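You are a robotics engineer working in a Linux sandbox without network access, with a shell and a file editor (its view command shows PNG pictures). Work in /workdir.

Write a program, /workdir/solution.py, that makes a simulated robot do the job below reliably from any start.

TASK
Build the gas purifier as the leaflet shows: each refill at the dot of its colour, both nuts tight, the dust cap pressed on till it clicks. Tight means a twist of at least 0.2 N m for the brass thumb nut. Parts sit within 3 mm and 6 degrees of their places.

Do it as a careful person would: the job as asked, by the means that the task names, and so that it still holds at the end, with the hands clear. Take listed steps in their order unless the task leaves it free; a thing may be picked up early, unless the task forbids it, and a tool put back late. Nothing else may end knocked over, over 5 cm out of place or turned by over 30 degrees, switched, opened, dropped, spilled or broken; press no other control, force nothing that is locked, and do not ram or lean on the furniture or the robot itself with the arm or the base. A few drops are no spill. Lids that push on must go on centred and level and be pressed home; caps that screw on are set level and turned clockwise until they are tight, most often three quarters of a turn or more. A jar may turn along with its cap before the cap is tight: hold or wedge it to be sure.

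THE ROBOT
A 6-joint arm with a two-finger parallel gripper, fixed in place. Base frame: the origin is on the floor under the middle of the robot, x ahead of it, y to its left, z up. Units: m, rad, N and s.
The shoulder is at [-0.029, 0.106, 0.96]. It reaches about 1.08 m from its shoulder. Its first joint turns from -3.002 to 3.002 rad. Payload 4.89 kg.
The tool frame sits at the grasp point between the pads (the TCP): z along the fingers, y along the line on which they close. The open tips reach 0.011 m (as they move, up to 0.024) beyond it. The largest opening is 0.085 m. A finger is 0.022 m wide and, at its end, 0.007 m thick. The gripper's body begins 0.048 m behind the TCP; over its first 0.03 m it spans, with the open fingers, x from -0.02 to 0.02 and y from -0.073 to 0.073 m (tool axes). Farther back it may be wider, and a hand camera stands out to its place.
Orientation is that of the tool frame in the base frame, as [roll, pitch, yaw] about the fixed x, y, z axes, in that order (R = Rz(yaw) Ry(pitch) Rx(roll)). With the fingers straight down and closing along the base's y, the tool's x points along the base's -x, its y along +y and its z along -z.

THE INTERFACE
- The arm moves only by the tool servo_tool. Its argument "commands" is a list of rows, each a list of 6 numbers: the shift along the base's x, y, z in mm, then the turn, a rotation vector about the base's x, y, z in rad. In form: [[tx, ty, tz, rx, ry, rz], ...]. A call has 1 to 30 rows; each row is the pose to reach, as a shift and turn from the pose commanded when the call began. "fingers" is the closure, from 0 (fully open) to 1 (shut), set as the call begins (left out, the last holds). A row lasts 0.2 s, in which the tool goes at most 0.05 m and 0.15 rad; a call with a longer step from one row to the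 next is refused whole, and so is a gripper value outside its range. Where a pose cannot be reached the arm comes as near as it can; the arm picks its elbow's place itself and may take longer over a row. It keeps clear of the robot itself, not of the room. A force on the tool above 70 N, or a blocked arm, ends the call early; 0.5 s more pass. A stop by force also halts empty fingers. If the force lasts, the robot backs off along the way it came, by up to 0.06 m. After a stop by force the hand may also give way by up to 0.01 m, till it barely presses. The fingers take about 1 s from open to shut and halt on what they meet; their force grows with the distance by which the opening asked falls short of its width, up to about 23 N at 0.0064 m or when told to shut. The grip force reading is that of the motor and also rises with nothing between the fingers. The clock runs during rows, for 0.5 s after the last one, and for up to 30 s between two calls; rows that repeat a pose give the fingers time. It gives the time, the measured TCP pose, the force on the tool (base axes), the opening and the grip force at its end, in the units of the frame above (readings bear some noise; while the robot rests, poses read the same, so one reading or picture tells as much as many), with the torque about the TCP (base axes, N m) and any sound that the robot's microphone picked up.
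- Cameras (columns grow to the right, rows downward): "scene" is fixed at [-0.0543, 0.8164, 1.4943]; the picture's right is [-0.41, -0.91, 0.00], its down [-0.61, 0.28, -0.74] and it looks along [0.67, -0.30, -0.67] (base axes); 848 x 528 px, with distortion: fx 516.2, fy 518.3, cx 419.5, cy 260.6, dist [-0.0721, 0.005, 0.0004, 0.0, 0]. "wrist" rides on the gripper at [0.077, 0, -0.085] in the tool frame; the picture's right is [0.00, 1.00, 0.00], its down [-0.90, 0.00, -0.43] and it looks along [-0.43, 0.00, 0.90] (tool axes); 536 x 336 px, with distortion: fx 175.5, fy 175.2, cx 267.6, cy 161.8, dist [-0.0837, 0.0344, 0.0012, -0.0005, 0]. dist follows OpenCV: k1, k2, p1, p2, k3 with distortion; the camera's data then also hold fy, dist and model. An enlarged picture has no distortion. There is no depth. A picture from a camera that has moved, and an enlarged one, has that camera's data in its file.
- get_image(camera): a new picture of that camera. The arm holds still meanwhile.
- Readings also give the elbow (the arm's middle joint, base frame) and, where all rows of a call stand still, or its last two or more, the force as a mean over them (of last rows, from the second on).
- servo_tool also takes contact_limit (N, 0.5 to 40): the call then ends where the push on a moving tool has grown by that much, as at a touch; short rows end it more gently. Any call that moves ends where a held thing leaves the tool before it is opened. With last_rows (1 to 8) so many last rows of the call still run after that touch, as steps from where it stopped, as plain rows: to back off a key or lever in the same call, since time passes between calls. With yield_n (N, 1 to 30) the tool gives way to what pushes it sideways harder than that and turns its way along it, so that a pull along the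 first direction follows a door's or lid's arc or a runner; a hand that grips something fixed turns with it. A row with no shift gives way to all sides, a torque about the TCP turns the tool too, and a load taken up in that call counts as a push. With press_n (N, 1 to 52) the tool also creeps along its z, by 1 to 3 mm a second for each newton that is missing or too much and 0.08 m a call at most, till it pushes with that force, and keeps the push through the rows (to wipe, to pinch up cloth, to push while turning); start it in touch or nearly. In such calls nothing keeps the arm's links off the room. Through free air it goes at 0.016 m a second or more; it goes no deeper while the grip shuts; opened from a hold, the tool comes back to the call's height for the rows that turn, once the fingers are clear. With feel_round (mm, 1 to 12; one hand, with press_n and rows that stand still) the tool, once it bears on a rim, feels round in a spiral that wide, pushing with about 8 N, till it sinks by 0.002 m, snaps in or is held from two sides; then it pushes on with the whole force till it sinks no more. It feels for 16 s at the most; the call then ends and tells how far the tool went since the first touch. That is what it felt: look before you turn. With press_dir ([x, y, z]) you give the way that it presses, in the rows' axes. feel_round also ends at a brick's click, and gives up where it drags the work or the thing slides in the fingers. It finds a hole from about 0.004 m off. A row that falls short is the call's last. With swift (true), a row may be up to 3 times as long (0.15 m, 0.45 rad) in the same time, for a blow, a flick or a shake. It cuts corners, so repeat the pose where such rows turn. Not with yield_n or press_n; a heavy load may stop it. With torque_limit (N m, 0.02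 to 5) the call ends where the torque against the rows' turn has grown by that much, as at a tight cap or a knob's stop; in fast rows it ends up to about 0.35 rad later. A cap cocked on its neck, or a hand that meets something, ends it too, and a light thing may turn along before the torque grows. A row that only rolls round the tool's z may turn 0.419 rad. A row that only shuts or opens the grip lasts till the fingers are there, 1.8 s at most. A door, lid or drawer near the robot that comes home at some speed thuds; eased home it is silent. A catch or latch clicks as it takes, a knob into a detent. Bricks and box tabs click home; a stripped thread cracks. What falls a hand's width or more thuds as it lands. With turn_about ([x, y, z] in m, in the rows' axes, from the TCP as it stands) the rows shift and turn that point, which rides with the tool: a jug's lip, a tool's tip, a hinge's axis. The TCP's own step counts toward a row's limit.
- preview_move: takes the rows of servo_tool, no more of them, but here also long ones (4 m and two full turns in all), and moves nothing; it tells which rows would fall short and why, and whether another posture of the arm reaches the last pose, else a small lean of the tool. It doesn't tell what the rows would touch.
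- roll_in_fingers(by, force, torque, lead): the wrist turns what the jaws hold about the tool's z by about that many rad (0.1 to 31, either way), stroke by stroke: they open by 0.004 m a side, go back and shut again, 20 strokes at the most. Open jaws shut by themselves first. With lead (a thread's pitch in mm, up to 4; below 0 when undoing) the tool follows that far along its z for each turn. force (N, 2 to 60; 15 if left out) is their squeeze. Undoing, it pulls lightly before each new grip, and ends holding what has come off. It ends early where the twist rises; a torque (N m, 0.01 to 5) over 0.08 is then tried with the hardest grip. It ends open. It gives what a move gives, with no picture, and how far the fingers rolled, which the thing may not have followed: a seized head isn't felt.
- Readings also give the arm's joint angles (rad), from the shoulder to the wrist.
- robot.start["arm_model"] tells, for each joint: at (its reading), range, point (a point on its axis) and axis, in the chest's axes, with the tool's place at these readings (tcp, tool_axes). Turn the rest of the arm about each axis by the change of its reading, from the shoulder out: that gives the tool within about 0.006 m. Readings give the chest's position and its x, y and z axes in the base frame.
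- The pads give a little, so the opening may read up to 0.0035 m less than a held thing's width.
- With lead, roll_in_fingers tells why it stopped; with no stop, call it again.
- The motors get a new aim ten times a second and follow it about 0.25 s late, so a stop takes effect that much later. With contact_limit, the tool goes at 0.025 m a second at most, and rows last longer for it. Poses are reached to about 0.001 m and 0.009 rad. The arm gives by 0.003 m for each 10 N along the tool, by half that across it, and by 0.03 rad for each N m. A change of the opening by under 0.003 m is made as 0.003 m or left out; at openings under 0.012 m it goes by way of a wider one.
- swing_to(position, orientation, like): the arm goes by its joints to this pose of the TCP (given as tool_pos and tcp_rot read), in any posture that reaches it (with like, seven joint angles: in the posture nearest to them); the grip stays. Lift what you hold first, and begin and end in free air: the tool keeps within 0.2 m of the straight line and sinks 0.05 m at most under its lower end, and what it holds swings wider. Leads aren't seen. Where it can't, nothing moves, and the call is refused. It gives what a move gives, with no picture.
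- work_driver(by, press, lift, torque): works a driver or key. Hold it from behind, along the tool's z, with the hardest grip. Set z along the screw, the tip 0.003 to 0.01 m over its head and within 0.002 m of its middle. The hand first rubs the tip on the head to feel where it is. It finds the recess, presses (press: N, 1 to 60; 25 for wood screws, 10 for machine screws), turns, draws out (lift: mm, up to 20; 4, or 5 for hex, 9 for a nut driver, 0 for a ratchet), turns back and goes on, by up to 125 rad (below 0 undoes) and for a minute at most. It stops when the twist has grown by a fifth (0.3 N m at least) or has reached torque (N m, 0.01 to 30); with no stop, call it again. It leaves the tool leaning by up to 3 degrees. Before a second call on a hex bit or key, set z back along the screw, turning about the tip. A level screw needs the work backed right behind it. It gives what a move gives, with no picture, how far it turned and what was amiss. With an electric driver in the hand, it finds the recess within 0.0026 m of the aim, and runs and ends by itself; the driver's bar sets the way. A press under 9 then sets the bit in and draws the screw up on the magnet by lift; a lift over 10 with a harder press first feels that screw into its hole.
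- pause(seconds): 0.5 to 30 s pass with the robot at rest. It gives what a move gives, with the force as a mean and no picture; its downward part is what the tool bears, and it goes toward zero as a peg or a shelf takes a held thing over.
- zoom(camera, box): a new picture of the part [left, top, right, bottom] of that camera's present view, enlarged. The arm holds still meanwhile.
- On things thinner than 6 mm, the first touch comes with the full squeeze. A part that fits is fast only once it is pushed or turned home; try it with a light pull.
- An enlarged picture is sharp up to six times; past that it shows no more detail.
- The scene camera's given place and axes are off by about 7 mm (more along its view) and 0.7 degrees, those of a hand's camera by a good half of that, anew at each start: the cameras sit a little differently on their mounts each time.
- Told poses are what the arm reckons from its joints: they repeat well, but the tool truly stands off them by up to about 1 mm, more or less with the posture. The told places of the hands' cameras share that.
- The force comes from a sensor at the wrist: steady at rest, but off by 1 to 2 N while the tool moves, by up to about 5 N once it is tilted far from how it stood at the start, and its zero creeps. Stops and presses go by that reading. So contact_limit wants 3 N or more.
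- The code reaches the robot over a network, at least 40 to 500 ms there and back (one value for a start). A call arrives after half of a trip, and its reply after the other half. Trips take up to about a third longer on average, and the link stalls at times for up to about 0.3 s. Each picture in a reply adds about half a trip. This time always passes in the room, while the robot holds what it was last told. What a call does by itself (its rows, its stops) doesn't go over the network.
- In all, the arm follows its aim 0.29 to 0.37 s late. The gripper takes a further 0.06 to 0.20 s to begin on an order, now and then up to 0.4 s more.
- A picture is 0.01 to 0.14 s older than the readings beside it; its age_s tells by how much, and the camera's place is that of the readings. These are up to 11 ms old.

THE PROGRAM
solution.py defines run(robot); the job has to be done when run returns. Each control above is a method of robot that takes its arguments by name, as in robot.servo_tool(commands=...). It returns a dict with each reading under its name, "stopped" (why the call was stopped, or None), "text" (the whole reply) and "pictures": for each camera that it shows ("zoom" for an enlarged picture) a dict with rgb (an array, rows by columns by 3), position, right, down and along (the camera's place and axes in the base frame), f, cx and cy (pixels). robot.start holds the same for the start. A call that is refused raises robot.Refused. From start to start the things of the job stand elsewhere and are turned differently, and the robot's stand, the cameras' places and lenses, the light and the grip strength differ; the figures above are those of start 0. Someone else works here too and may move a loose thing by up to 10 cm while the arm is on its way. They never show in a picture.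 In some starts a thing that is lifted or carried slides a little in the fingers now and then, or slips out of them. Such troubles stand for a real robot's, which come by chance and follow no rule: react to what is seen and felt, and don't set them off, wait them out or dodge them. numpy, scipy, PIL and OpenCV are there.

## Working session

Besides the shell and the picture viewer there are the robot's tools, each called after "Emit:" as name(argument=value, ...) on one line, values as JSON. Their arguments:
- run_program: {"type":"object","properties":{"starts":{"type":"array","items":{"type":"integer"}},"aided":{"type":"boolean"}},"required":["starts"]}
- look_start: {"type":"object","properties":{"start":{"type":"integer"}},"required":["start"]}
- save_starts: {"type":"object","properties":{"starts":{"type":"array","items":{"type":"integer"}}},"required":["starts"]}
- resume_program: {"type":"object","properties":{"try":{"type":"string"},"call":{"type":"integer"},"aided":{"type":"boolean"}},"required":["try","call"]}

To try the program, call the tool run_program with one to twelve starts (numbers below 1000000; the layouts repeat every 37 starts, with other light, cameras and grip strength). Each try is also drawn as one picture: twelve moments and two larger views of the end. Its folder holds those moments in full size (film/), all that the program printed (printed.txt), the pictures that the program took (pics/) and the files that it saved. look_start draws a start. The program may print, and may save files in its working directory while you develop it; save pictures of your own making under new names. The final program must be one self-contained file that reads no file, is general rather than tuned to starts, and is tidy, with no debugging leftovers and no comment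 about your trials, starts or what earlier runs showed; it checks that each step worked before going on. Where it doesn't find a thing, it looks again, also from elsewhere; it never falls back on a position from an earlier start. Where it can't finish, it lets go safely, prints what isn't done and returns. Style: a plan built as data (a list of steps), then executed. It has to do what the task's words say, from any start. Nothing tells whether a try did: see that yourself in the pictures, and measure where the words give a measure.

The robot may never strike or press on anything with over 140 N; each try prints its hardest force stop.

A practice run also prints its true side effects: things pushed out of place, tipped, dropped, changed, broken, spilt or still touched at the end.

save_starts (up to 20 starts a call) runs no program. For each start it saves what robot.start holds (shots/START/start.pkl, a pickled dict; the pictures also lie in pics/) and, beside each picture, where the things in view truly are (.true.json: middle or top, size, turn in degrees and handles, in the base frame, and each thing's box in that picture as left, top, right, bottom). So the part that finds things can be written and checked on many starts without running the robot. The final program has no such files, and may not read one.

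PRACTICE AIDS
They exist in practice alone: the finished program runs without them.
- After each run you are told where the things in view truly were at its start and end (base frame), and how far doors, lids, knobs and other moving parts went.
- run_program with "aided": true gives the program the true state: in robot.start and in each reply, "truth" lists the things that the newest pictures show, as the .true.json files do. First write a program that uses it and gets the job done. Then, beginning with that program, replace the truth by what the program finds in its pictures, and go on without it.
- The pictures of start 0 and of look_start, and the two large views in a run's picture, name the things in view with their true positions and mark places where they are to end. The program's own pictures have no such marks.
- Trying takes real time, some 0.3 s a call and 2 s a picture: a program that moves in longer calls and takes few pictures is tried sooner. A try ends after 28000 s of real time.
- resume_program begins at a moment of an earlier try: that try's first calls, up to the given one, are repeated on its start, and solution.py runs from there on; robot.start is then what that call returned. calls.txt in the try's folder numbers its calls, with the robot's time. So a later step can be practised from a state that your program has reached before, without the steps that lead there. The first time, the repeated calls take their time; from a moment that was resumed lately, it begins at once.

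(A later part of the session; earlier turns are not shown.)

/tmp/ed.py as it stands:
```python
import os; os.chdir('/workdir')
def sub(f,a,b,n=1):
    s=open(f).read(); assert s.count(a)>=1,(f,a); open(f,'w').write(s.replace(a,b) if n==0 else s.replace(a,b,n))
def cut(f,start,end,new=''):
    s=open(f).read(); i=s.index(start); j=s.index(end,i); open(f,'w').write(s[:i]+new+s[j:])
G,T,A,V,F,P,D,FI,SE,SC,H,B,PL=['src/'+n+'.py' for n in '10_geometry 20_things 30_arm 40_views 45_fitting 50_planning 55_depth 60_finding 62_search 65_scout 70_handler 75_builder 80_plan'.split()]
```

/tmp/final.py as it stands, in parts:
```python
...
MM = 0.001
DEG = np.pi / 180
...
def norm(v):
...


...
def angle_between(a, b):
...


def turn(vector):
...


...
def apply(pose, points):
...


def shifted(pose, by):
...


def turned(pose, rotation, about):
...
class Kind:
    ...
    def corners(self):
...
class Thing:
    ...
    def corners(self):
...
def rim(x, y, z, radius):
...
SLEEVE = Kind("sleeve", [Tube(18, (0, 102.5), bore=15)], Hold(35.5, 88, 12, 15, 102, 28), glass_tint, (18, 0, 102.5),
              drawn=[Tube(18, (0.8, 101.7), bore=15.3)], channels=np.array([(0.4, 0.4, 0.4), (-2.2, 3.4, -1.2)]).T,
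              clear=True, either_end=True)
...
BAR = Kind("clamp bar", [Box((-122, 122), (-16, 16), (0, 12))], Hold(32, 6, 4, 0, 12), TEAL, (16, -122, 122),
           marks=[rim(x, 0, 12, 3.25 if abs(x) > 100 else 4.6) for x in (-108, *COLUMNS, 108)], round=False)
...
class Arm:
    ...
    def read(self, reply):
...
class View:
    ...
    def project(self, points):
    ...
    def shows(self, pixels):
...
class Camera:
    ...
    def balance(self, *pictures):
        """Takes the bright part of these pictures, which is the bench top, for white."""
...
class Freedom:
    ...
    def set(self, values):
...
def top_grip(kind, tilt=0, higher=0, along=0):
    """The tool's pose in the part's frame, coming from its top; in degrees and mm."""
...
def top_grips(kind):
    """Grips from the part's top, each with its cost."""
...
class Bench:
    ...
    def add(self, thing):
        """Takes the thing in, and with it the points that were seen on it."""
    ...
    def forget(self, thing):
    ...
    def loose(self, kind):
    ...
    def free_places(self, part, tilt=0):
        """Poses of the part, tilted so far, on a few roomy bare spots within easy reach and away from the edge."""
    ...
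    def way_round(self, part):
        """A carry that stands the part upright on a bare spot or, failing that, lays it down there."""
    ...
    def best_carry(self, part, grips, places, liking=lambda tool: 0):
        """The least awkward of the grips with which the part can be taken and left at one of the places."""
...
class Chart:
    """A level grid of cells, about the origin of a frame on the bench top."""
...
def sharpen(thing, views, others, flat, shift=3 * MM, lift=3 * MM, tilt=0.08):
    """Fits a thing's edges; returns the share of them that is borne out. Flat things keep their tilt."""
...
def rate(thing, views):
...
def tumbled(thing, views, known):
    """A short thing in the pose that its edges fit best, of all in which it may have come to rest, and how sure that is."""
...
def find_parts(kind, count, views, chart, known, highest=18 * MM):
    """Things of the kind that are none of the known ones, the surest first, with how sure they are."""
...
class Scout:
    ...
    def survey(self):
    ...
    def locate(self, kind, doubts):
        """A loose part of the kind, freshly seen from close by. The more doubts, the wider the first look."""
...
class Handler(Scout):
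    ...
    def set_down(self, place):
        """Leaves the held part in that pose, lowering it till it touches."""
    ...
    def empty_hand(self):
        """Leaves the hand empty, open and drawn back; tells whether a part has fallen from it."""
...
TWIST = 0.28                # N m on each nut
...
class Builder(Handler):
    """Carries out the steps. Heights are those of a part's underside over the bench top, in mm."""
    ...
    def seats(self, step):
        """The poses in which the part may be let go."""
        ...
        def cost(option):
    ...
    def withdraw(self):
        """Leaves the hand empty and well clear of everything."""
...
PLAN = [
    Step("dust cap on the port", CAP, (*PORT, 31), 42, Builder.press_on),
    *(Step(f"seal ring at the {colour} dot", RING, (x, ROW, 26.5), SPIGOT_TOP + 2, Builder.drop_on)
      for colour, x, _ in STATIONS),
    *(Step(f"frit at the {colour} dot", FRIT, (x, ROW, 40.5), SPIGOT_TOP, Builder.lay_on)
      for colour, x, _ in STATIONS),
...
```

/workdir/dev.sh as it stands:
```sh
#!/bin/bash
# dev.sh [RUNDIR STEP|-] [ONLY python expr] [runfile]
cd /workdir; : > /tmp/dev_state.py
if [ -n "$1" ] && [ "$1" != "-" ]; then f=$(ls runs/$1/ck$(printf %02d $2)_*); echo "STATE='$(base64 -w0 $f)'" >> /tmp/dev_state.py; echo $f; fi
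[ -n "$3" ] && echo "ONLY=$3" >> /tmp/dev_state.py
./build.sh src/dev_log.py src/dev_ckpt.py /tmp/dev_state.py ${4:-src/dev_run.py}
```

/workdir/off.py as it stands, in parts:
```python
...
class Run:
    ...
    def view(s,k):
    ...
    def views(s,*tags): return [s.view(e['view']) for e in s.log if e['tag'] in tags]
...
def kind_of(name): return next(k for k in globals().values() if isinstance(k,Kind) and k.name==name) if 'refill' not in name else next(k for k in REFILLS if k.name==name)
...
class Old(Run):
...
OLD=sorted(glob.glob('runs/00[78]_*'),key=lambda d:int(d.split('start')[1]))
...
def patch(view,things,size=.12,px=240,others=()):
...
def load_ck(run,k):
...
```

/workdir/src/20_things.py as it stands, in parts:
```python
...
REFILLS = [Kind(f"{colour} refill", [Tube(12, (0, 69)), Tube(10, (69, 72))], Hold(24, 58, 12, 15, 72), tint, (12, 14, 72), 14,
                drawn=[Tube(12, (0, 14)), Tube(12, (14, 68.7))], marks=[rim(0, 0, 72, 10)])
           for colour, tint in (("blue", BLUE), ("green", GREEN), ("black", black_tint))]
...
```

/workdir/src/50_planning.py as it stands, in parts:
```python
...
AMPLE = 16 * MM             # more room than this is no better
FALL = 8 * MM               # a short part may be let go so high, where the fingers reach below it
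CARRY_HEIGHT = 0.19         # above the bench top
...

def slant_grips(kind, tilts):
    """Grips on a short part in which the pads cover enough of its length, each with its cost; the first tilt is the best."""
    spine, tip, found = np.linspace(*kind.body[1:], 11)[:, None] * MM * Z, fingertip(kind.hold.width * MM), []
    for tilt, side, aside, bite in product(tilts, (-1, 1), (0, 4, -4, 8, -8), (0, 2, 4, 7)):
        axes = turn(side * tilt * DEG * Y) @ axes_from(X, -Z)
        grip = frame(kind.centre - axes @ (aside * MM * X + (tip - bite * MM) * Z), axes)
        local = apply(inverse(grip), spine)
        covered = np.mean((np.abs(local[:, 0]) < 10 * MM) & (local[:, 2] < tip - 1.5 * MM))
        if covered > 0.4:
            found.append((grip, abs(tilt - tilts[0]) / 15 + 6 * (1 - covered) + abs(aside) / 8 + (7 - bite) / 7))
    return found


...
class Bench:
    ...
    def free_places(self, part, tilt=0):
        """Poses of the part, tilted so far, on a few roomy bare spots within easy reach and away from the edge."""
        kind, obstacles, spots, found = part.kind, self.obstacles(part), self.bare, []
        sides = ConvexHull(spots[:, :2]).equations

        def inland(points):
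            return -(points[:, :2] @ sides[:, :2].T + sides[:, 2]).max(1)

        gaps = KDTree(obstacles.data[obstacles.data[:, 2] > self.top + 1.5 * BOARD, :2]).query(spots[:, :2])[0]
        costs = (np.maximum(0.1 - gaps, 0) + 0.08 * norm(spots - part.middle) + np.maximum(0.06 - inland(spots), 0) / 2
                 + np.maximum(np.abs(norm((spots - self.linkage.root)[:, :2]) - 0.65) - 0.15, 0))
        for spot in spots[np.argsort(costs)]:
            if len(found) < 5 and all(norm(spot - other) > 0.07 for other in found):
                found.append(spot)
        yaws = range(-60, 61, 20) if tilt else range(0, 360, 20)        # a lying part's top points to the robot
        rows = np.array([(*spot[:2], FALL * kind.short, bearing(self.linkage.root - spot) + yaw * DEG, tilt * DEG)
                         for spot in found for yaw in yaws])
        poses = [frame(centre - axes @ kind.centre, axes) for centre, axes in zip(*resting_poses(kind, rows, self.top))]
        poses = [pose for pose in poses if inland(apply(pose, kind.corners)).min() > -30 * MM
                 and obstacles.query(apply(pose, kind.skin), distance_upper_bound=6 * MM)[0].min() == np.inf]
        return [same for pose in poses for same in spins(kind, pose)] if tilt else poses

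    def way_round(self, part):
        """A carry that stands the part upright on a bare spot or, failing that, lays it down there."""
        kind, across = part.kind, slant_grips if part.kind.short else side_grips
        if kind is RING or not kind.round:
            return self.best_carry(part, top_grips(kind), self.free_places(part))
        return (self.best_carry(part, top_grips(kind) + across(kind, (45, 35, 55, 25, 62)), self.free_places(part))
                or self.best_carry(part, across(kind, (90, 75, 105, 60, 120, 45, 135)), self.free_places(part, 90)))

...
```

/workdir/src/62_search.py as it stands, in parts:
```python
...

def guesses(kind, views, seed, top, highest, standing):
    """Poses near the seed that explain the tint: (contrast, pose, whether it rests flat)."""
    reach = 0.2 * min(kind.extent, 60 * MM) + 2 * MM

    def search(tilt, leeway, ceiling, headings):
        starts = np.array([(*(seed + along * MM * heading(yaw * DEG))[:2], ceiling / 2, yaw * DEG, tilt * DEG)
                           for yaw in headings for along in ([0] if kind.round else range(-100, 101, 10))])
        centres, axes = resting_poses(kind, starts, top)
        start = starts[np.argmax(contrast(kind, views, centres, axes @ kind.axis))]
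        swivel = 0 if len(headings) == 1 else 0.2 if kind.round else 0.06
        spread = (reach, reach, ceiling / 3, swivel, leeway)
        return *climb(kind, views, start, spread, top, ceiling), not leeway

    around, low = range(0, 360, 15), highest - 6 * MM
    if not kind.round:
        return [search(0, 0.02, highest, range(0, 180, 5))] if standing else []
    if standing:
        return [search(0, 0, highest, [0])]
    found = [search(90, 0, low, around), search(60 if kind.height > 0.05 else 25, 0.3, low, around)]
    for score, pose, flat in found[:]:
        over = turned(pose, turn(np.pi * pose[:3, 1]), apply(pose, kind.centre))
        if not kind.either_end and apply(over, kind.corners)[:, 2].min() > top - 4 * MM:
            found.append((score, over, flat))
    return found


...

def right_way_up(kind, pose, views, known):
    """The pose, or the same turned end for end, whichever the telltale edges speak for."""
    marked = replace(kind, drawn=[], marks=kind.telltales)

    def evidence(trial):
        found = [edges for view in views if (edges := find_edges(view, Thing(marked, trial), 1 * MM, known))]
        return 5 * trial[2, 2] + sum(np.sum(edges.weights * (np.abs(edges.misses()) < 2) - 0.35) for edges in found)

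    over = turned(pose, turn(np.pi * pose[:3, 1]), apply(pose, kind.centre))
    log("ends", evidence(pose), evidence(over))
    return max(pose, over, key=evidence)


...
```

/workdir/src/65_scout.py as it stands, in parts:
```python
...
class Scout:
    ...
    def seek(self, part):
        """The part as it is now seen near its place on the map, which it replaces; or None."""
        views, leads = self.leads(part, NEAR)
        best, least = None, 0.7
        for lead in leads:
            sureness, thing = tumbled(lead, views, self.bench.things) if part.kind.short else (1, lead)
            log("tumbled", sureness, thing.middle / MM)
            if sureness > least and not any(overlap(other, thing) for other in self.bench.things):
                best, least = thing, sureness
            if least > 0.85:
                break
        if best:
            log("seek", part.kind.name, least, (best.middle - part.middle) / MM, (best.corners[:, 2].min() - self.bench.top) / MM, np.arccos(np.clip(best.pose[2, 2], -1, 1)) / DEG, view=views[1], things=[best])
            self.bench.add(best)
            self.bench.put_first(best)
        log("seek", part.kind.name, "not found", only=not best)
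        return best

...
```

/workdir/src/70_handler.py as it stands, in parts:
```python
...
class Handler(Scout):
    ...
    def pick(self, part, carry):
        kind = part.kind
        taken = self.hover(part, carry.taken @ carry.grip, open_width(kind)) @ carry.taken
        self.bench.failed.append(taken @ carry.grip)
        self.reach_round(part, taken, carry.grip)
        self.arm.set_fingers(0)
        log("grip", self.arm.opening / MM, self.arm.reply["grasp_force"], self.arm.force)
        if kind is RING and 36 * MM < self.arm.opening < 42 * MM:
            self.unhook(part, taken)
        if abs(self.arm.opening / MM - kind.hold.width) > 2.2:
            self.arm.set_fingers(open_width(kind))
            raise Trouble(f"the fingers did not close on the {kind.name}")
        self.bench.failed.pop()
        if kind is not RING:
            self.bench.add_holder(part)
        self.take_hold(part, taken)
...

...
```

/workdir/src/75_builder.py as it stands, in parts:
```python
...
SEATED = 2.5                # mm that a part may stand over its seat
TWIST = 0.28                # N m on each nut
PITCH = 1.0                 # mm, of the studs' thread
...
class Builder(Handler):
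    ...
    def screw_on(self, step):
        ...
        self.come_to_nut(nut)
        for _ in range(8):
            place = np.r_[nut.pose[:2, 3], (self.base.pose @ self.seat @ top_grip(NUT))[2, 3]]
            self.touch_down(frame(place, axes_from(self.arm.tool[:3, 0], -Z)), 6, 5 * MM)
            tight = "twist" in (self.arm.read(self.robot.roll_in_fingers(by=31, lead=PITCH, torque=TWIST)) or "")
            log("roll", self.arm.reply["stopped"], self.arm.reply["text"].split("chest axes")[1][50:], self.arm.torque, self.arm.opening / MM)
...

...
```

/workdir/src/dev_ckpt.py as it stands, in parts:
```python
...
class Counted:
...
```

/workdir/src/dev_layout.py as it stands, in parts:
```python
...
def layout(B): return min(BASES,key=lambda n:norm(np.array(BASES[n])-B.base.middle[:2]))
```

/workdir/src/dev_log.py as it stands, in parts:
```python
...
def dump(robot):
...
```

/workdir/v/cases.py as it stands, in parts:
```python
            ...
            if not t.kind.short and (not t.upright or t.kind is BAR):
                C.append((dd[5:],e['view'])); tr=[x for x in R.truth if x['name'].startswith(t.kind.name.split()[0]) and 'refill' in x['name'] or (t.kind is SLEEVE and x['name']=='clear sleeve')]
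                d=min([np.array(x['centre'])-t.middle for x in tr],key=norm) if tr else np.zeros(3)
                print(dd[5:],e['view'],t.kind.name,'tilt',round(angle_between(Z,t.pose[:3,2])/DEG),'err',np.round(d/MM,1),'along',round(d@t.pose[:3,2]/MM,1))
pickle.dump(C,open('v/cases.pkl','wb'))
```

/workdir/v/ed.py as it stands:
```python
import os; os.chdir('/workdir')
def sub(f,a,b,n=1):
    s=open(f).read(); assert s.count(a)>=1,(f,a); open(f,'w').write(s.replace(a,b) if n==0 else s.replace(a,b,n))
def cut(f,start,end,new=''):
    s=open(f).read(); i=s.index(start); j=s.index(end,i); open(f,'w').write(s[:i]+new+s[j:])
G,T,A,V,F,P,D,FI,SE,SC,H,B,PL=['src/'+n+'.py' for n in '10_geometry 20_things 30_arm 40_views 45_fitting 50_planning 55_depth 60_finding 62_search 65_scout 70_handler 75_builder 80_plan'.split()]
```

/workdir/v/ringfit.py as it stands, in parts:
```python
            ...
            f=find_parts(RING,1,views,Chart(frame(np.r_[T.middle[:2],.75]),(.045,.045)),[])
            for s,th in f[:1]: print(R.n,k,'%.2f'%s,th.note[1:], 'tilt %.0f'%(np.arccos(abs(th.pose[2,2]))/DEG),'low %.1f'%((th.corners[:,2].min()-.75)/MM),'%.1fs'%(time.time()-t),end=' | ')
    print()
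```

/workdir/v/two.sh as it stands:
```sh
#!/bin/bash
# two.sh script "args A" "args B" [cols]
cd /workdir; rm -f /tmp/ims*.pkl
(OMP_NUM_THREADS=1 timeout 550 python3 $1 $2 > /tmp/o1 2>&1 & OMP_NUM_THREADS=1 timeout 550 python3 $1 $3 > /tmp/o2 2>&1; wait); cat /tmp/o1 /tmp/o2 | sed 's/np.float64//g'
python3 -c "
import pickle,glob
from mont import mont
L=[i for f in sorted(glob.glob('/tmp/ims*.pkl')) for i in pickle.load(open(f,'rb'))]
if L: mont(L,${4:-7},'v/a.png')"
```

```bash
cd /workdir; cat > /tmp/e.py <<'EOF'
exec(open('/workdir/v/ed.py').read())
sub(T,"marks=[rim(0, 0, 72, 10)])","marks=[rim(0, 0, 72, 10), rim(0, 0, 0, 4.6)])")
sub(SE,"def right_way_up(",'''def refitted(thing, views, known):
    """The same for a long thing, which may lie the other way round or farther along, or be rolled on an edge."""
    kind, pose = thing.kind, thing.pose
    if not kind.round:
        starts = [turned(pose, turn(roll * DEG * pose[:3, 0]), thing.middle) for roll in range(-30, 31, 10)]
    elif thing.upright and pose[2, 2] > 0.999:
        return 1.0, thing
    else:
        starts = [shifted(end, slide * MM * pose[:3, 2]) for slide in (0, 4, -4, 8, -8)
                  for end in [pose, end_for_end(kind, pose)][:2 - kind.either_end]]

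    def refined(start):
        trial = Thing(kind, start)
        shares = [sharpen(trial, views, known, False, tilt=0.1 if kind.round else 0.3) for _ in range(3)]
        return shares[-1] + rate(trial, views) / 2, trial

    tries = [refined(start) for start in starts]
    log("refit", np.array([t[0] for t in tries]))
    return max(tries, key=lambda pair: pair[0])


def right_way_up(''')
sub(SE,'''    over = turned(pose, turn(np.pi * pose[:3, 1]), apply(pose, kind.centre))
    log("ends"''','''    over = end_for_end(kind, pose)
    log("ends"''')
sub(SE,"over = turned(pose, turn(np.pi * pose[:3, 1]), apply(pose, kind.centre))","over = end_for_end(kind, pose)")
sub(SE,"def guesses(",'''def end_for_end(kind, pose):
    return turned(pose, turn(np.pi * pose[:3, 1]), apply(pose, kind.centre))


def guesses(''')
EOF
python3 /tmp/e.py; cat > v/t.py <<'EOF'
import os; os.chdir('/workdir')
exec(open('off.py').read())
def log(tag,*a,**k): print('     ',*[np.round(x,2) for x in a])
C=pickle.load(open('v/cases.pkl','rb')); ims=[]; last=None
for d,k in C:
    if d<'043': continue
    if d!=last: R=Run(d); last=d
    e=[e for e in R.log if e['tag']=='seek' and e['view']==k][0]; t=Thing(kind_of(e['things'][0][0]),e['things'][0][1])
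    if not any(w in t.kind.name for w in sys.argv[1].split(',')): continue
    known=[Thing(kind_of(n),p) for n,p in e['all']]; vs=[R.view(k+j) for j in (-1,0,1)]; t0=time.time()
    s,b=refitted(t,vs,known); dt=time.time()-t0
    tr=[x for x in R.truth if x['name'].startswith(t.kind.name.split()[0]) and 'refill' in x['name'] or (t.kind is SLEEVE and x['name']=='clear sleeve')]
    er=min([np.array(x['centre'])-b.middle for x in tr],key=norm) if tr else np.zeros(3)
    print(d,k,t.kind.name,'%.2f'%s,'tilt',round(angle_between(Z,t.pose[:3,2])/DEG),round(angle_between(Z,b.pose[:3,2])/DEG),'moved',np.round((b.middle-t.middle)/MM,1),'err',np.round(er/MM,1) if norm(er)<.03 else '-','low %.1f'%((b.corners[:,2].min()-R.base.pose[2,3])/MM+1),'%.1fs'%dt)
    if 'black' in t.kind.name or norm(b.middle-t.middle)>2*MM: ims.append(patch(vs[1],[b],.13 if t.kind.round else .3,260))
pickle.dump(ims,open('/tmp/ims%s.pkl'%sys.argv[1][0],'wb'))
EOF
v/two.sh v/t.py refill bar,sleeve 6
```

```text
Traceback (most recent call last):
  File "/workdir/v/t.py", line 7, in <module>
    if d!=last: R=Run(d); last=d
                  ~~~^^^
  File "<string>", line 10, in __init__
  File "/workdir/src/30_arm.py", line 126, in __init__
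    self.read(robot.start)
    ~~~~~~~~~^^^^^^^^^^^^^
  File "/workdir/src/30_arm.py", line 135, in read
    log("heard", sounds, only=bool(sounds))
    ~~~^^^^^^^^^^^^^^^^^^^^^^^^^^^^^^^^^^^^
  File "/workdir/v/t.py", line 3, in log
    def log(tag,*a,**k): print('     ',*[np.round(x,2) for x in a])
                                         ~~~~~~~~^^^^^
numpy._core._exceptions._UFuncNoLoopError: ufunc 'multiply' did not contain a loop with signature matching types (dtype('<U1'), dtype('float64')) -> None
Traceback (most recent call last):
  File "/workdir/v/t.py", line 7, in <module>
    if d!=last: R=Run(d); last=d
                  ~~~^^^
  File "<string>", line 10, in __init__
  File "/workdir/src/30_arm.py", line 126, in __init__
    self.read(robot.start)
    ~~~~~~~~~^^^^^^^^^^^^^
  File "/workdir/src/30_arm.py", line 135, in read
    log("heard", sounds, only=bool(sounds))
    ~~~^^^^^^^^^^^^^^^^^^^^^^^^^^^^^^^^^^^^
  File "/workdir/v/t.py", line 3, in log
    def log(tag,*a,**k): print('     ',*[np.round(x,2) for x in a])
                                         ~~~~~~~~^^^^^
numpy._core._exceptions._UFuncNoLoopError: ufunc 'multiply' did not contain a loop with signature matching types (dtype('<U1'), dtype('float64')) -> None
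```

```bash
cd /workdir; sed -i "s/^def log(tag,\*a,\*\*k): print/def log(tag,*a,**k): tag=='refit' and print/" v/t.py; v/two.sh v/t.py refill bar,sleeve 6
```

```text
      [1.15 0.82 0.84 0.78 1.16 0.87 0.84 0.43 0.69 0.87]
044_start11 122 green refill 1.16 tilt 90 90 moved [ 0.1  0.1 -0.2] err [16.3  5.6 24.6] low 6.6 2.5s
      [0.6  0.55 0.63 0.57 0.77 0.63 0.61 0.43 0.88 0.61]
044_start11 135 black refill 0.88 tilt 90 90 moved [-4.3 -5.4  0.1] err [ 0.3 -0.2 -0.1] low -0.6 2.3s
      [1.02 0.71 0.66 0.5  0.7  0.64 0.59 0.39 0.54 0.62]
044_start11 140 black refill 1.02 tilt 90 90 moved [ 0.  -0.1  0. ] err - low -1.3 2.9s
      [1.   0.8  0.97 0.58 0.93 0.72 0.62 0.49 0.51 0.68]
044_start8 102 green refill 1.00 tilt 90 90 moved [ 0.  0. -0.] err [-0.7  0.2  0.4] low -0.5 2.3s
      [1.17 0.87 0.77 0.5  1.03 0.81 0.6  0.41 0.54 0.73]
044_start8 107 green refill 1.17 tilt 90 90 moved [-0. -0.  0.] err - low -0.6 2.8s
      [0.93 0.73 0.63 0.35 0.75 0.73 0.55 0.37 0.69 0.68]
044_start8 120 black refill 0.93 tilt 42 42 moved [ 0.  0. -0.] err [ 0.1 -0.4  0.6] low -1.3 2.4s
      [1.06 0.87 0.87 0.69 0.73 0.72 0.7  0.56 0.6  0.7 ]
047_start14 153 blue refill 1.06 tilt 90 90 moved [-0.  0. -0.] err [ 1.9 -1.2 -0.1] low -1.1 3.0s
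      [1.13 0.78 0.79 0.58 0.87 0.85 0.66 0.44 0.66 0.74]
047_start14 158 blue refill 1.13 tilt 90 90 moved [ 0. -0. -0.] err - low -1.0 2.4s
      [1.01 0.82 0.81 0.6  0.81 0.77 0.66 0.5  0.65 0.75]
047_start14 171 green refill 1.01 tilt 90 90 moved [ 0. -0.  0.] err [ 1.9 -0.3 -0.2] low -0.9 2.4s
      [1.19 0.86 1.2  0.49 0.88 0.8  0.67 0.39 0.66 0.83]
047_start14 176 green refill 1.20 tilt 90 90 moved [-0. -0.  0.] err - low -1.3 2.9s
      [1.12 0.86 0.84 0.58 0.89 0.81 0.7  0.5  0.58 0.74]
047_start22 114 blue refill 1.12 tilt 90 90 moved [-0.   0.  -0.1] err [-0.4  0.2  0.8] low -1.2 3.0s
      [1.08 0.93 0.77 0.61 0.72 0.77 0.66 0.51 0.58 0.66]
047_start22 118 blue refill 1.08 tilt 90 91 moved [-0.1  0.   0.1] err - low -1.2 2.8s
      [1.11 0.82 0.77 0.56 1.1  0.78 0.68 0.46 0.57 0.69]
047_start22 121 blue refill 1.11 tilt 90 90 moved [-0.   0.  -0.1] err - low -1.0 3.0s
      [0.97 0.81 0.82 0.64 0.92 0.75 0.65 0.5  0.58 0.71]
047_start24 101 blue refill 0.97 tilt 90 89 moved [ 0.1 -0.   0.1] err [-0.9 -0.9  2.3] low -2.6 2.9s
      [0.57 0.57 0.6  0.79 0.56 0.59 0.69 0.85 0.46 0.61]
049_start11 130 black refill 0.85 tilt 90 90 moved [-13.1 -16.8   0.2] err [ 0.3 -0.4 -0.8] low 0.2 2.4s
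      [0.58 0.59 0.55 0.55 0.88 0.61 0.59 0.51 0.64 0.64]
049_start11 137 black refill 0.88 tilt 90 90 moved [-3.6 -4.5 -0.1] err [ 0.2 -0.3 -0.5] low -0.2 2.3s
      [1.03 0.72 0.68 0.5  0.71 0.69 0.59 0.4  0.55 0.67]
049_start11 142 black refill 1.03 tilt 90 90 moved [ 0.  0. -0.] err - low -1.7 2.9s
      [1.06 0.88 0.87 0.66 0.77 0.76 0.7  0.51 0.56 0.69]
049_start14 96 blue refill 1.06 tilt 90 90 moved [ 0.1 -0.1  0.2] err [ 1.8 -1.2 -0.3] low -0.7 2.8s
      [1.09 0.78 0.72 0.59 0.84 0.77 0.7  0.48 0.66 0.77]
049_start14 101 blue refill 1.09 tilt 90 90 moved [ 0.  -0.1  0.1] err - low -0.6 2.3s
      [1.08 0.88 0.84 0.58 0.8  0.75 0.68 0.52 0.62 0.78]
049_start14 114 green refill 1.08 tilt 90 90 moved [ 0.  -0.  -0.1] err [ 1.7 -0.4  0.2] low -1.1 2.3s
      [1.23 0.86 0.83 0.67 0.88 0.75 0.73 0.37 0.6  0.79]
049_start14 119 green refill 1.23 tilt 90 90 moved [-0. -0.  0.] err - low -1.4 2.8s
      [1.02 0.88 0.86 0.66 1.03 0.78 0.72 0.54 0.62 0.73]
049_start24 97 blue refill 1.03 tilt 90 90 moved [-0.   0.  -0.1] err [ 0.1 -0.4  2. ] low -2.0 2.8s
      [1.16 0.85 0.8  0.62 0.88 0.78 0.63 0.5  0.62 0.78]
049_start24 102 blue refill 1.16 tilt 90 90 moved [ 0. -0.  0.] err - low -1.4 2.5s
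      [0.6  0.65 0.69 0.86 0.51 0.67 0.55 0.64 0.43 0.6 ]
049_start24 123 black refill 0.86 tilt 90 82 moved [-13.5  -9.6  -2.2] err [0.3 0.5 1.4] low -1.1 2.2s
      [0.53 0.57 0.55 0.48 0.63 0.61 0.51 0.35 0.81 0.7 ]
049_start24 130 black refill 0.81 tilt 90 82 moved [-6.3 -5.5  1. ] err [0.4 0.5 1.2] low -0.9 2.3s
      [1.1  0.72 0.71 0.5  0.75 0.69 0.57 0.43 0.56 0.68]
049_start24 135 black refill 1.10 tilt 90 90 moved [ 0.  -0.   0.1] err - low -1.0 2.7s
      [1.39 1.39 1.39 1.39 1.39 1.39 1.39]
043_start12 37 clamp bar 1.39 tilt 0 0 moved [ 0. -0.  0.] err [0. 0. 0.] low -0.9 2.1s
      [1.41 1.41 1.41 1.41 1.41 1.41 1.41]
043_start12 55 clamp bar 1.41 tilt 0 0 moved [ 0. -0.  0.] err [0. 0. 0.] low -0.9 2.1s
      [1.34 1.33 1.33 1.34 1.33 1.33 1.33]
043_start16 22 clamp bar 1.34 tilt 1 1 moved [-0. -0.  0.] err [0. 0. 0.] low 15.3 2.4s
      [1.33 1.33 1.33 1.33 1.33 1.33 1.33]
043_start2 22 clamp bar 1.33 tilt 7 7 moved [0.  0.  0.1] err [0. 0. 0.] low -0.3 2.4s
      [1.4 1.4 1.4 1.4 1.4 1.4 1.4]
043_start7 22 clamp bar 1.40 tilt 8 8 moved [0. 0. 0.] err [0. 0. 0.] low -0.3 2.1s
      [0.88 0.87 0.88 0.58 0.62]
044_start15 197 sleeve 0.88 tilt 90 91 moved [-0.5 -0.3  0.1] err [ 0.3 -0.1  0.4] low -1.6 1.0s
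      [0.81 0.79 0.81 0.63 0.6 ]
044_start15 210 sleeve 0.81 tilt 90 88 moved [-0.7 -0.8 -0.1] err [0.2 0.7 1.1] low -3.5 1.0s
      [1.28 1.28 1.28 1.28 1.28 1.28 1.28]
044_start15 247 clamp bar 1.28 tilt 1 1 moved [-0. -0.  0.] err [0. 0. 0.] low 14.6 2.5s
      [0.77 0.8  0.69 0.65 0.67]
044_start6 271 sleeve 0.80 tilt 90 94 moved [-1.5 -1.4 -2.4] err [-2.8  0.1  1.6] low -7.9 1.2s
      [0.72 0.7  0.57 0.56 0.59]
044_start6 274 sleeve 0.72 tilt 90 89 moved [-1.  -1.2  0.2] err [-2.2 -0.2 -2.3] low -1.1 1.2s
      [1.35 1.35 1.35 1.35 1.35 1.35 1.35]
044_start6 465 clamp bar 1.35 tilt 0 0 moved [-0. -0.  0.] err [0. 0. 0.] low -1.3 2.0s
      [0.77 1.33 1.33 1.33 1.33 1.33 1.33]
044_start8 186 clamp bar 1.33 tilt 1 1 moved [-0. -0.  0.] err [0. 0. 0.] low 15.0 2.3s
      [0.85 0.81 0.79 0.63 0.68]
047_start14 218 sleeve 0.85 tilt 90 90 moved [-0.1 -0.2 -0. ] err [ 1.  -1.6 -1.2] low -0.9 1.2s
      [0.79 1.37 1.37 1.37 1.37 1.37 1.37]
047_start14 342 clamp bar 1.37 tilt 1 1 moved [-0. -0.  0.] err [0. 0. 0.] low 15.8 2.3s
      [0.85 0.85 0.85 0.59 0.56]
047_start22 171 sleeve 0.85 tilt 90 91 moved [ 0.8  0.7 -0.3] err [-0.7  0.3 -1.2] low -0.0 1.0s
      [1.37 1.37 1.37 1.37 1.37 1.37 0.71]
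047_start22 226 clamp bar 1.37 tilt 8 18 moved [0.8 0.7 0.1] err [0. 0. 0.] low -0.7 2.7s
      [1.18 1.18 1.18 1.18 1.18 1.18 1.18]
047_start4 178 clamp bar 1.18 tilt 0 0 moved [-0.  0.  0.] err [0. 0. 0.] low 14.6 2.5s
      [0.79 1.21 1.2  1.2  1.2  1.2  1.22]
049_start1 171 clamp bar 1.22 tilt 0 2 moved [-0.2 -0.2  0.2] err [0. 0. 0.] low 15.7 2.4s
      [0.88 0.74 0.66 0.62 0.64]
049_start11 175 sleeve 0.88 tilt 90 89 moved [-0.3 -0.   0. ] err [-0.7 -0.6 -0.2] low -0.9 1.0s
      [1.38 1.38 1.38 1.38 1.38 1.38 1.38]
049_start11 219 clamp bar 1.38 tilt 0 0 moved [ 0.  0. -0.] err [0. 0. 0.] low 15.6 2.3s
      [0.84 0.69 0.84 0.7  0.66]
049_start14 161 sleeve 0.84 tilt 90 90 moved [-0.7 -0.7  0. ] err [ 0.8 -1.9 -1.1] low -0.9 1.1s
      [0.74 1.37 1.37 1.37 1.37 1.37 1.37]
049_start14 198 clamp bar 1.37 tilt 0 0 moved [-0. -0. -0.] err [0. 0. 0.] low 15.0 2.3s
      [1.35 1.35 1.35 1.35 0.76 0.75 0.75]
049_start24 196 clamp bar 1.35 tilt 4 34 moved [ 0.3  0.8 -0.5] err [0. 0. 0.] low -0.9 2.0s
      [1.38 1.38 1.38 1.38 1.38 1.38 1.39]
049_start24 203 clamp bar 1.39 tilt 9 15 moved [ 0.4  0.5 -0.1] err [0. 0. 0.] low -0.6 2.0s
```

```bash
cd /workdir; cat > /tmp/e.py <<'EOF'
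exec(open('/workdir/v/ed.py').read())
cut(SE,"def refitted(","def right_way_up(",'''def refitted(thing, views, known):
    """The same for a long thing, which may lie the other way round or farther along, or be rolled on an edge."""
    kind, pose = thing.kind, thing.pose
    if kind.clear or kind.round and pose[2, 2] > np.cos(1 * DEG):
        return 1.0, thing
    if kind.round:
        starts = [shifted(end, slide * MM * pose[:3, 2])
                  for slide in range(-9, 10, 3) for end in (pose, end_for_end(kind, pose))]
    else:
        starts = [turned(pose, turn(roll * DEG * pose[:3, 0]), thing.middle) for roll in (-35, -18, 0, 18, 35)]

    def refined(start):
        trial = Thing(kind, start)
        shares = [sharpen(trial, views, known, False, tilt=0.1 if kind.round else 0.3) for _ in range(3)]
        return shares[-1] + rate(trial, views) / 2, trial

    return max(map(refined, starts), key=lambda pair: pair[0])


''')
sub(SC,"tumbled(lead, views, self.bench.things) if part.kind.short else (1, lead)","(tumbled if part.kind.short else refitted)(lead, views, self.bench.things)")
sub(SC,"best, least = None, 0.7\n","best, least = None, 0.7 if part.kind.short else 0.5\n")
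sub(P,"def slant_grips(",'''def diagonal_grips(kind):
    """Grips across a bar from its top edge to the far bottom one, for when it lies rolled; each with its cost."""
    return [(turned(top_grip(kind, along=along), turn(roll * DEG * X), kind.middle), abs(roll) / 4 + abs(along) / 8)
            for roll in (15, -15, 22, -22) for along in (0, 15, -15, 30, -30)]


def slant_grips(''')
sub(P,'''            return self.best_carry(part, top_grips(kind), self.free_places(part))
''','''            grips = top_grips(kind) + ([] if kind.round else diagonal_grips(kind))
            return self.best_carry(part, grips, self.free_places(part))
''')
EOF
python3 /tmp/e.py; for r in runs/04[3-9]_*; do [ -f $r/log.txt ] && awk '/STEP 16/{f=1} /STEP 17/{f=0} f&&/ grip /{print FILENAME,$0}' $r/log.txt; done; cat > v/t.py <<'EOF'
import os; os.chdir('/workdir')
exec(open('off.py').read())
seen=set(); ims=[]
L=list(OLD)[int(sys.argv[1])::2]
for d in L:
    R=Old(d); vs=R.views('near','far'); R.W.balance(*[v.rgb for v in vs]); top=R.base.pose[2,3]; z=R.zone
    f=find_parts(BAR,1,vs,Chart(z,(.62,.33)),[R.base])
    if not f: print(R.n,'none'); continue
    t=f[0][1]; near=sorted([v for v in vs if v.shows(v.project(t.middle))],key=lambda v:norm(v.eye-t.middle))[:4]
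    s,b=refitted(t,near,[R.base]); print(R.n,'%.2f'%s,'pitch %.0f roll %.0f'%(np.arcsin(b.pose[2,0])/DEG,np.arcsin(b.pose[2,1])/DEG),'low %.0f'%((b.corners[:,2].min()-top)/MM))
EOF
v/two.sh v/t.py 0 1
```

```text
runs/043_start12/log.txt  108.6 grip 32.00 36.10 [-0.10 0.50 -0.10]
runs/043_start12/log.txt  181.7 grip 32.00 36.10 [-0.40 -0.40 -0.50]
runs/043_start16/log.txt  100.2 grip 31.90 25.50 [-0.30 0.60 0.00]
runs/043_start2/log.txt  100.0 grip 31.90 40.90 [0.40 0.20 0.90]
runs/043_start7/log.txt  104.9 grip 32.10 28.30 [0.40 0.20 0.20]
runs/044_start15/log.txt 1237.6 grip 31.90 44.00 [-1.30 1.20 1.60]
runs/044_start6/log.txt 1913.3 grip 31.90 28.70 [0.30 0.40 0.00]
runs/044_start8/log.txt 1055.5 grip 32.00 39.00 [1.00 -0.70 1.70]
runs/047_start14/log.txt 1475.2 grip 32.10 28.50 [1.90 1.00 0.80]
runs/047_start22/log.txt 1130.9 grip 32.50 27.50 [-0.10 0.60 1.20]
runs/047_start4/log.txt 1004.7 grip 31.80 26.00 [0.70 -0.60 -0.10]
runs/049_start1/log.txt  913.6 grip 31.90 22.20 [0.80 0.10 0.80]
runs/049_start11/log.txt 1398.9 grip 31.90 27.70 [-0.60 1.00 -0.20]
runs/049_start14/log.txt  996.1 grip 32.10 27.80 [1.50 0.80 0.20]
runs/049_start24/log.txt  956.9 grip 0.00 20.50 [0.00 0.80 1.60]
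runs/049_start24/log.txt  980.9 grip 32.80 30.10 [1.40 1.70 1.10]
6 none
11 none
13 none
15 0.97 pitch 2 roll -3 low 14
23 none
27 1.31 pitch -0 roll 2 low 12
31 1.30 pitch -0 roll 1 low 13
8 none
12 none
14 1.35 pitch 0 roll -2 low 14
21 none
24 none
29 1.18 pitch 2 roll -31 low -2
32 none
```

```bash
cd /workdir; cat > /tmp/e.py <<'EOF'
exec(open('/workdir/v/ed.py').read())
sub(H,"if abs(self.arm.opening / MM - kind.hold.width) > 2.2:","if abs(self.arm.opening / MM - kind.hold.width) > (2.2 if kind.round else 3):")
sub(B,"TWIST = 0.28                # N m on each nut","TWISTS = (0.28,) * 5 + (0.25,) * 2 + (0.23,) * 2        # N m on a nut; less, once the pads have slid on it for long")
sub(B,"        for _ in range(8):\n            place = np.r_[nut","        for twist in TWISTS:\n            place = np.r_[nut")
sub(B,"torque=TWIST)","torque=twist)")
EOF
python3 /tmp/e.py; cat > v/t.py <<'EOF'
import os; os.chdir('/workdir')
exec(open('off.py').read())
d,k=sys.argv[1],int(sys.argv[2])
R=Run(d); B=load_ck(d,16); e=[e for e in R.log if e['tag']=='seek' and e['view']==k][0]; t=Thing(BAR,e['things'][0][1])
B.bench.forget(B.bench.loose(BAR)[0]); s,b=refitted(t,[R.view(k+j) for j in (-1,0,1)],B.bench.things); B.bench.add(b)
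print('roll',np.arcsin(b.pose[2,1])/DEG,'pitch',np.arcsin(b.pose[2,0])/DEG)
for name,f in (('direct',lambda:B.bench.best_carry(b,top_grips(BAR),B.seats(PLAN[16]),B.blindness)),('round',lambda:B.bench.way_round(b)),('diag',lambda:B.bench.best_carry(b,diagonal_grips(BAR),B.bench.free_places(b)))):
    t0=time.time(); c=f()
    print(name,c and (round(c.cost,1),np.round(c.grip[:3,3]/MM,1),'mismatch',round(np.arcsin(c.grip[2,1])/DEG),'hand',round(np.arcsin((c.taken@c.grip)[2,1])/DEG),np.round(c.left[:3,3]/MM)),'%.1fs'%(time.time()-t0))
EOF
v/two.sh v/t.py "049_start24 196" "047_start22 226"
```

```text
roll -33.70286810665641 pitch -0.18209889803178053
direct ((20.0), array([-15. ,   0. ,  32.2]), 'mismatch', 0, 'hand', 34, array([501., 569., 896.])) 1.4s
round ((18.3), array([-15. ,   0. ,  32.2]), 'mismatch', 0, 'hand', 34, array([832., 243., 750.])) 0.5s
diag None 0.5s
roll -17.97402818623008 pitch 0.0604301992011522
direct ((10.7), array([-15. ,   0. ,  28.2]), 'mismatch', 0, 'hand', 18, array([506., 497., 897.])) 1.3s
round ((8.9), array([-15. ,   0. ,  28.2]), 'mismatch', 0, 'hand', 18, array([754.,  81., 750.])) 0.2s
diag None 0.3s
```

```bash
cd /workdir; cat > /tmp/e.py <<'EOF'
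exec(open('/workdir/v/ed.py').read())
sub(P,"FALL * kind.short,","FALL * (kind.short or not kind.round),")
sub(P,"# a short part may be let go so high","# a flat part may be let go so high")
EOF
python3 /tmp/e.py; v/two.sh v/t.py "049_start24 196" "047_start22 226"
cat > /tmp/a.py <<'EOF'
ATTEMPTS=4
def run(robot):
    import traceback
    B=Builder(Counted(robot,robot.start)); ROBOT[0]=B
    def guarded(f,*a):
        try: f(*a)
        except Trouble as e: log('FAILED',e); print('FAILED',e); B.empty_hand()
    def mislead(by,yaw):
        pick=B.pick
        def once(part,carry):
            pick(part,carry); del B.pick
            c=B.base.middle
            for t in B.bench.things:
                if t.built_in: t.pose=shifted(turned(t.pose,turn(yaw*DEG*Z),c),np.array(by)*MM)
            log('MISLED',by,yaw)
        B.pick=once
    try:
        B.survey(); n=layout(B); log('layout',n)
        if n==22: mislead([65,55,0],10)
        if n==11: mislead([-70,-30,0],-15)
        for k in 6,9,16:
            if k==16 and n==22: mislead([-50,60,0],-8)
            if k==16 and n==11: mislead([80,-40,0],0)
            if k==16 and n==29:
                part=B.locate(BAR,0); c=B.bench.best_carry(part,diagonal_grips(BAR),B.bench.free_places(part)); log('DIAG',c and c.cost)
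                if c:
                    def f(): B.pick(part,c); B.set_down(c.left)
                    guarded(f)
            log('STEP',k); guarded(B.carry_out,PLAN[k])
    except Exception as e:
        traceback.print_exc(); log('ERROR',repr(e))
    B.withdraw(); dump(B.robot)
EOF
cat src/dev_layout.py >> /tmp/a.py; ./dev.sh - - "" /tmp/a.py
```

```text
roll -33.70286810665641 pitch -0.18209889803178053
direct ((20.0), array([-15. ,   0. ,  32.2]), 'mismatch', 0, 'hand', 34, array([501., 569., 896.])) 1.4s
round ((12.0), array([-15. ,  -5.1,  25. ]), 'mismatch', -15, 'hand', 19, array([832., 243., 758.])) 0.2s
diag ((12.0), array([-15. ,  -5.1,  25. ]), 'mismatch', -15, 'hand', 19, array([832., 243., 758.])) 0.2s
roll -17.97402818623008 pitch 0.0604301992011522
direct ((10.7), array([-15. ,   0. ,  28.2]), 'mismatch', 0, 'hand', 18, array([506., 497., 897.])) 1.3s
round ((8.9), array([-15. ,   0. ,  28.2]), 'mismatch', 0, 'hand', 18, array([754.,  81., 758.])) 0.2s
diag ((11.5), array([ 0. , -5.1, 25. ]), 'mismatch', -15, 'hand', 3, array([754.,  81., 758.])) 0.1s
```

Emit:
run_program(starts=[24,29,22,11], aided=true)

```text
start 24: the program ran to its end; ended at 260 s after 158 calls; force stops 0; side effects: none; picture: runs/050_start24/film.png
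truly, at the start (base frame, m): purifier base middle [0.494, 0.573, 0.838], turned -44.0 degrees; red seal ring middle [0.148, 0.735, 0.768], turned -45.0 degrees; bronze frit middle [0.198, 0.785, 0.768], turned -45.0 degrees; blue moisture refill middle [0.477, 0.754, 0.762], turned 97.0 degrees; clear sleeve middle [0.602, 0.611, 0.801], turned -140.0 degrees; sleeve head middle [0.644, 0.455, 0.772], turned -118.0 degrees; red seal ring middle [0.201, 0.682, 0.768], turned -45.0 degrees; bronze frit middle [0.251, 0.732, 0.768], turned -45.0 degrees; green oxygen refill middle [0.241, 0.877, 0.794], turned 65.0 degrees; clear sleeve middle [0.662, 0.572, 0.801], turned 92.0 degrees; sleeve head middle [0.682, 0.343, 0.772], turned -45.0 degrees; red seal ring middle [0.254, 0.629, 0.768], turned -45.0 degrees; bronze frit middle [0.304, 0.679, 0.768], turned -45.0 degrees; black hydrocarbon refill middle [0.402, 0.838, 0.767], turned -60.0 degrees; clear sleeve middle [0.818, 0.322, 0.809], turned 58.0 degrees; sleeve head middle [0.735, 0.29, 0.772], turned -45.0 degrees
truly, at the end (base frame, m): purifier base middle [0.494, 0.573, 0.838], turned -44.0 degrees; red seal ring middle [0.148, 0.735, 0.768], turned -45.0 degrees; bronze frit middle [0.198, 0.785, 0.768], turned -45.0 degrees; blue moisture refill middle [0.477, 0.754, 0.762], turned 97.0 degrees; clear sleeve middle [0.602, 0.611, 0.801], turned -140.0 degrees; sleeve head middle [0.644, 0.455, 0.772], turned -118.0 degrees; red seal ring middle [0.201, 0.682, 0.768], turned -45.0 degrees; bronze frit middle [0.251, 0.732, 0.768], turned -45.0 degrees; green oxygen refill middle [0.241, 0.877, 0.794], turned 65.0 degrees; clear sleeve middle [0.662, 0.572, 0.801], turned 92.0 degrees; sleeve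 head middle [0.682, 0.343, 0.772], turned -45.0 degrees; red seal ring middle [0.254, 0.629, 0.768], turned -45.0 degrees; bronze frit middle [0.545, 0.529, 0.795], turned -10.0 degrees; black hydrocarbon refill middle [0.545, 0.528, 0.836], turned 60.0 degrees; clear sleeve middle [0.818, 0.322, 0.809], turned 58.0 degrees; sleeve head middle [0.735, 0.29, 0.772], turned -45.0 degrees

start 29: the program ran to its end; ended at 358 s after 178 calls; force stops 0; side effects: none; picture: runs/050_start29/film.png
truly, at the start (base frame, m): purifier base middle [0.584, 0.469, 0.838], turned -134.0 degrees; red seal ring middle [0.171, 0.611, 0.768], turned -44.0 degrees; bronze frit middle [0.219, 0.662, 0.768], turned -44.0 degrees; blue moisture refill middle [0.41, 0.651, 0.794], turned -20.0 degrees; clear sleeve middle [0.855, 0.26, 0.809], turned 176.0 degrees; sleeve head middle [0.665, 0.29, 0.772], turned -45.0 degrees; red seal ring middle [0.225, 0.559, 0.768], turned -44.0 degrees; bronze frit middle [0.273, 0.61, 0.768], turned -44.0 degrees; green oxygen refill middle [0.368, 0.761, 0.786], turned -86.0 degrees; clear sleeve middle [0.689, 0.359, 0.809], turned -37.0 degrees; sleeve head middle [0.718, 0.237, 0.772], turned -45.0 degrees; red seal ring middle [0.279, 0.508, 0.768], turned -44.0 degrees; bronze frit middle [0.327, 0.558, 0.768], turned -44.0 degrees; black hydrocarbon refill middle [0.413, 0.727, 0.762], turned 135.0 degrees; clear sleeve middle [0.649, 0.421, 0.801], turned 36.0 degrees; sleeve head middle [0.771, 0.184, 0.772], turned -45.0 degrees
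truly, at the end (base frame, m): purifier base middle [0.584, 0.469, 0.838], turned -134.0 degrees; red seal ring middle [0.171, 0.611, 0.768], turned -44.0 degrees; bronze frit middle [0.219, 0.662, 0.768], turned -44.0 degrees; blue moisture refill middle [0.41, 0.651, 0.794], turned -20.0 degrees; clear sleeve middle [0.855, 0.26, 0.809], turned 176.0 degrees; sleeve head middle [0.665, 0.29, 0.772], turned -45.0 degrees; red seal ring middle [0.225, 0.559, 0.768], turned -44.0 degrees; bronze frit middle [0.273, 0.61, 0.768], turned -44.0 degrees; green oxygen refill middle [0.368, 0.761, 0.786], turned -86.0 degrees; clear sleeve middle [0.689, 0.359, 0.809], turned -37.0 degrees; sleeve head middle [0.718, 0.237, 0.772], turned -45.0 degrees; red seal ring middle [0.279, 0.508, 0.768], turned -44.0 degrees; bronze frit middle [0.539, 0.419, 0.795], turned -88.0 degrees; black hydrocarbon refill middle [0.539, 0.419, 0.836], turned 45.0 degrees; clear sleeve middle [0.649, 0.421, 0.801], turned 36.0 degrees; sleeve head middle [0.771, 0.184, 0.772], turned -45.0 degrees

start 22: the program ran to its end; ended at 227 s after 132 calls; force stops 0; side effects: none; picture: runs/050_start22/film.png
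truly, at the start (base frame, m): purifier base middle [0.499, 0.502, 0.838], turned -54.0 degrees; red seal ring middle [0.184, 0.7, 0.768], turned -45.0 degrees; bronze frit middle [0.233, 0.75, 0.768], turned -45.0 degrees; blue moisture refill middle [0.511, 0.682, 0.762], turned 52.0 degrees; clear sleeve middle [0.923, 0.324, 0.801], turned 149.0 degrees; sleeve head middle [0.643, 0.383, 0.772], turned 97.0 degrees; red seal ring middle [0.237, 0.647, 0.768], turned -45.0 degrees; bronze frit middle [0.286, 0.697, 0.768], turned -45.0 degrees; green oxygen refill middle [0.297, 0.813, 0.794], turned -45.0 degrees; clear sleeve middle [0.839, 0.435, 0.768], turned -46.0 degrees; sleeve head middle [0.718, 0.308, 0.772], turned -45.0 degrees; red seal ring middle [0.29, 0.594, 0.768], turned -45.0 degrees; bronze frit middle [0.339, 0.643, 0.768], turned -45.0 degrees; black hydrocarbon refill middle [0.35, 0.76, 0.794], turned -45.0 degrees; clear sleeve middle [0.691, 0.586, 0.801], turned -11.0 degrees; sleeve head middle [0.771, 0.255, 0.772], turned -45.0 degrees
truly, at the end (base frame, m): purifier base middle [0.499, 0.502, 0.838], turned -54.0 degrees; red seal ring middle [0.184, 0.7, 0.768], turned -45.0 degrees; bronze frit middle [0.233, 0.75, 0.768], turned -45.0 degrees; blue moisture refill middle [0.511, 0.682, 0.762], turned 52.0 degrees; clear sleeve middle [0.923, 0.324, 0.801], turned 149.0 degrees; sleeve head middle [0.643, 0.383, 0.772], turned 97.0 degrees; red seal ring middle [0.237, 0.647, 0.768], turned -45.0 degrees; bronze frit middle [0.286, 0.696, 0.768], turned -45.0 degrees; green oxygen refill middle [0.297, 0.813, 0.794], turned -45.0 degrees; clear sleeve middle [0.839, 0.435, 0.768], turned -46.0 degrees; sleeve head middle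 [0.718, 0.308, 0.772], turned -45.0 degrees; red seal ring middle [0.29, 0.594, 0.768], turned -45.0 degrees; bronze frit middle [0.542, 0.449, 0.795], turned -23.0 degrees; black hydrocarbon refill middle [0.541, 0.449, 0.836], turned -129.0 degrees; clear sleeve middle [0.691, 0.586, 0.801], turned -11.0 degrees; sleeve head middle [0.771, 0.255, 0.772], turned -45.0 degrees

start 11: the program ran to its end; ended at 431 s after 214 calls; force stops 0; side effects: none; picture: runs/050_start11/film.png
truly, at the start (base frame, m): purifier base middle [0.464, 0.527, 0.838], turned -64.0 degrees; red seal ring middle [0.145, 0.725, 0.768], turned -44.0 degrees; bronze frit middle [0.193, 0.776, 0.768], turned -44.0 degrees; blue moisture refill middle [0.396, 0.803, 0.786], turned -97.0 degrees; clear sleeve middle [0.619, 0.596, 0.801], turned 88.0 degrees; sleeve head middle [0.629, 0.396, 0.772], turned -45.0 degrees; red seal ring middle [0.199, 0.674, 0.768], turned -44.0 degrees; bronze frit middle [0.247, 0.724, 0.768], turned -44.0 degrees; green oxygen refill middle [0.268, 0.877, 0.794], turned -17.0 degrees; clear sleeve middle [0.799, 0.457, 0.801], turned 117.0 degrees; sleeve head middle [0.682, 0.343, 0.772], turned -45.0 degrees; red seal ring middle [0.253, 0.622, 0.768], turned -44.0 degrees; bronze frit middle [0.301, 0.672, 0.768], turned -44.0 degrees; black hydrocarbon refill middle [0.35, 0.879, 0.762], turned -38.0 degrees; clear sleeve middle [0.903, 0.374, 0.768], turned -85.0 degrees; sleeve head middle [0.731, 0.321, 0.772], turned -45.0 degrees
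truly, at the end (base frame, m): purifier base middle [0.464, 0.527, 0.838], turned -64.0 degrees; red seal ring middle [0.145, 0.725, 0.768], turned -44.0 degrees; bronze frit middle [0.193, 0.776, 0.768], turned -44.0 degrees; blue moisture refill middle [0.396, 0.803, 0.786], turned -97.0 degrees; clear sleeve middle [0.619, 0.596, 0.801], turned 88.0 degrees; sleeve head middle [0.629, 0.396, 0.772], turned -45.0 degrees; red seal ring middle [0.199, 0.674, 0.768], turned -44.0 degrees; bronze frit middle [0.247, 0.724, 0.768], turned -44.0 degrees; green oxygen refill middle [0.268, 0.877, 0.794], turned -17.0 degrees; clear sleeve middle [0.799, 0.457, 0.801], turned 117.0 degrees; sleeve head middle [0.682, 0.343, 0.772], turned -45.0 degrees; red seal ring middle [0.253, 0.622, 0.768], turned -44.0 degrees; bronze frit middle [0.497, 0.468, 0.795], turned -31.0 degrees; black hydrocarbon refill middle [0.497, 0.468, 0.836], turned 34.0 degrees; clear sleeve middle [0.903, 0.374, 0.768], turned -85.0 degrees; sleeve head middle [0.731, 0.321, 0.772], turned -45.0 degrees
clamp bar over the studs: stopped in row 4: the held thing left the tool; the commanded pose is now the measured one
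```

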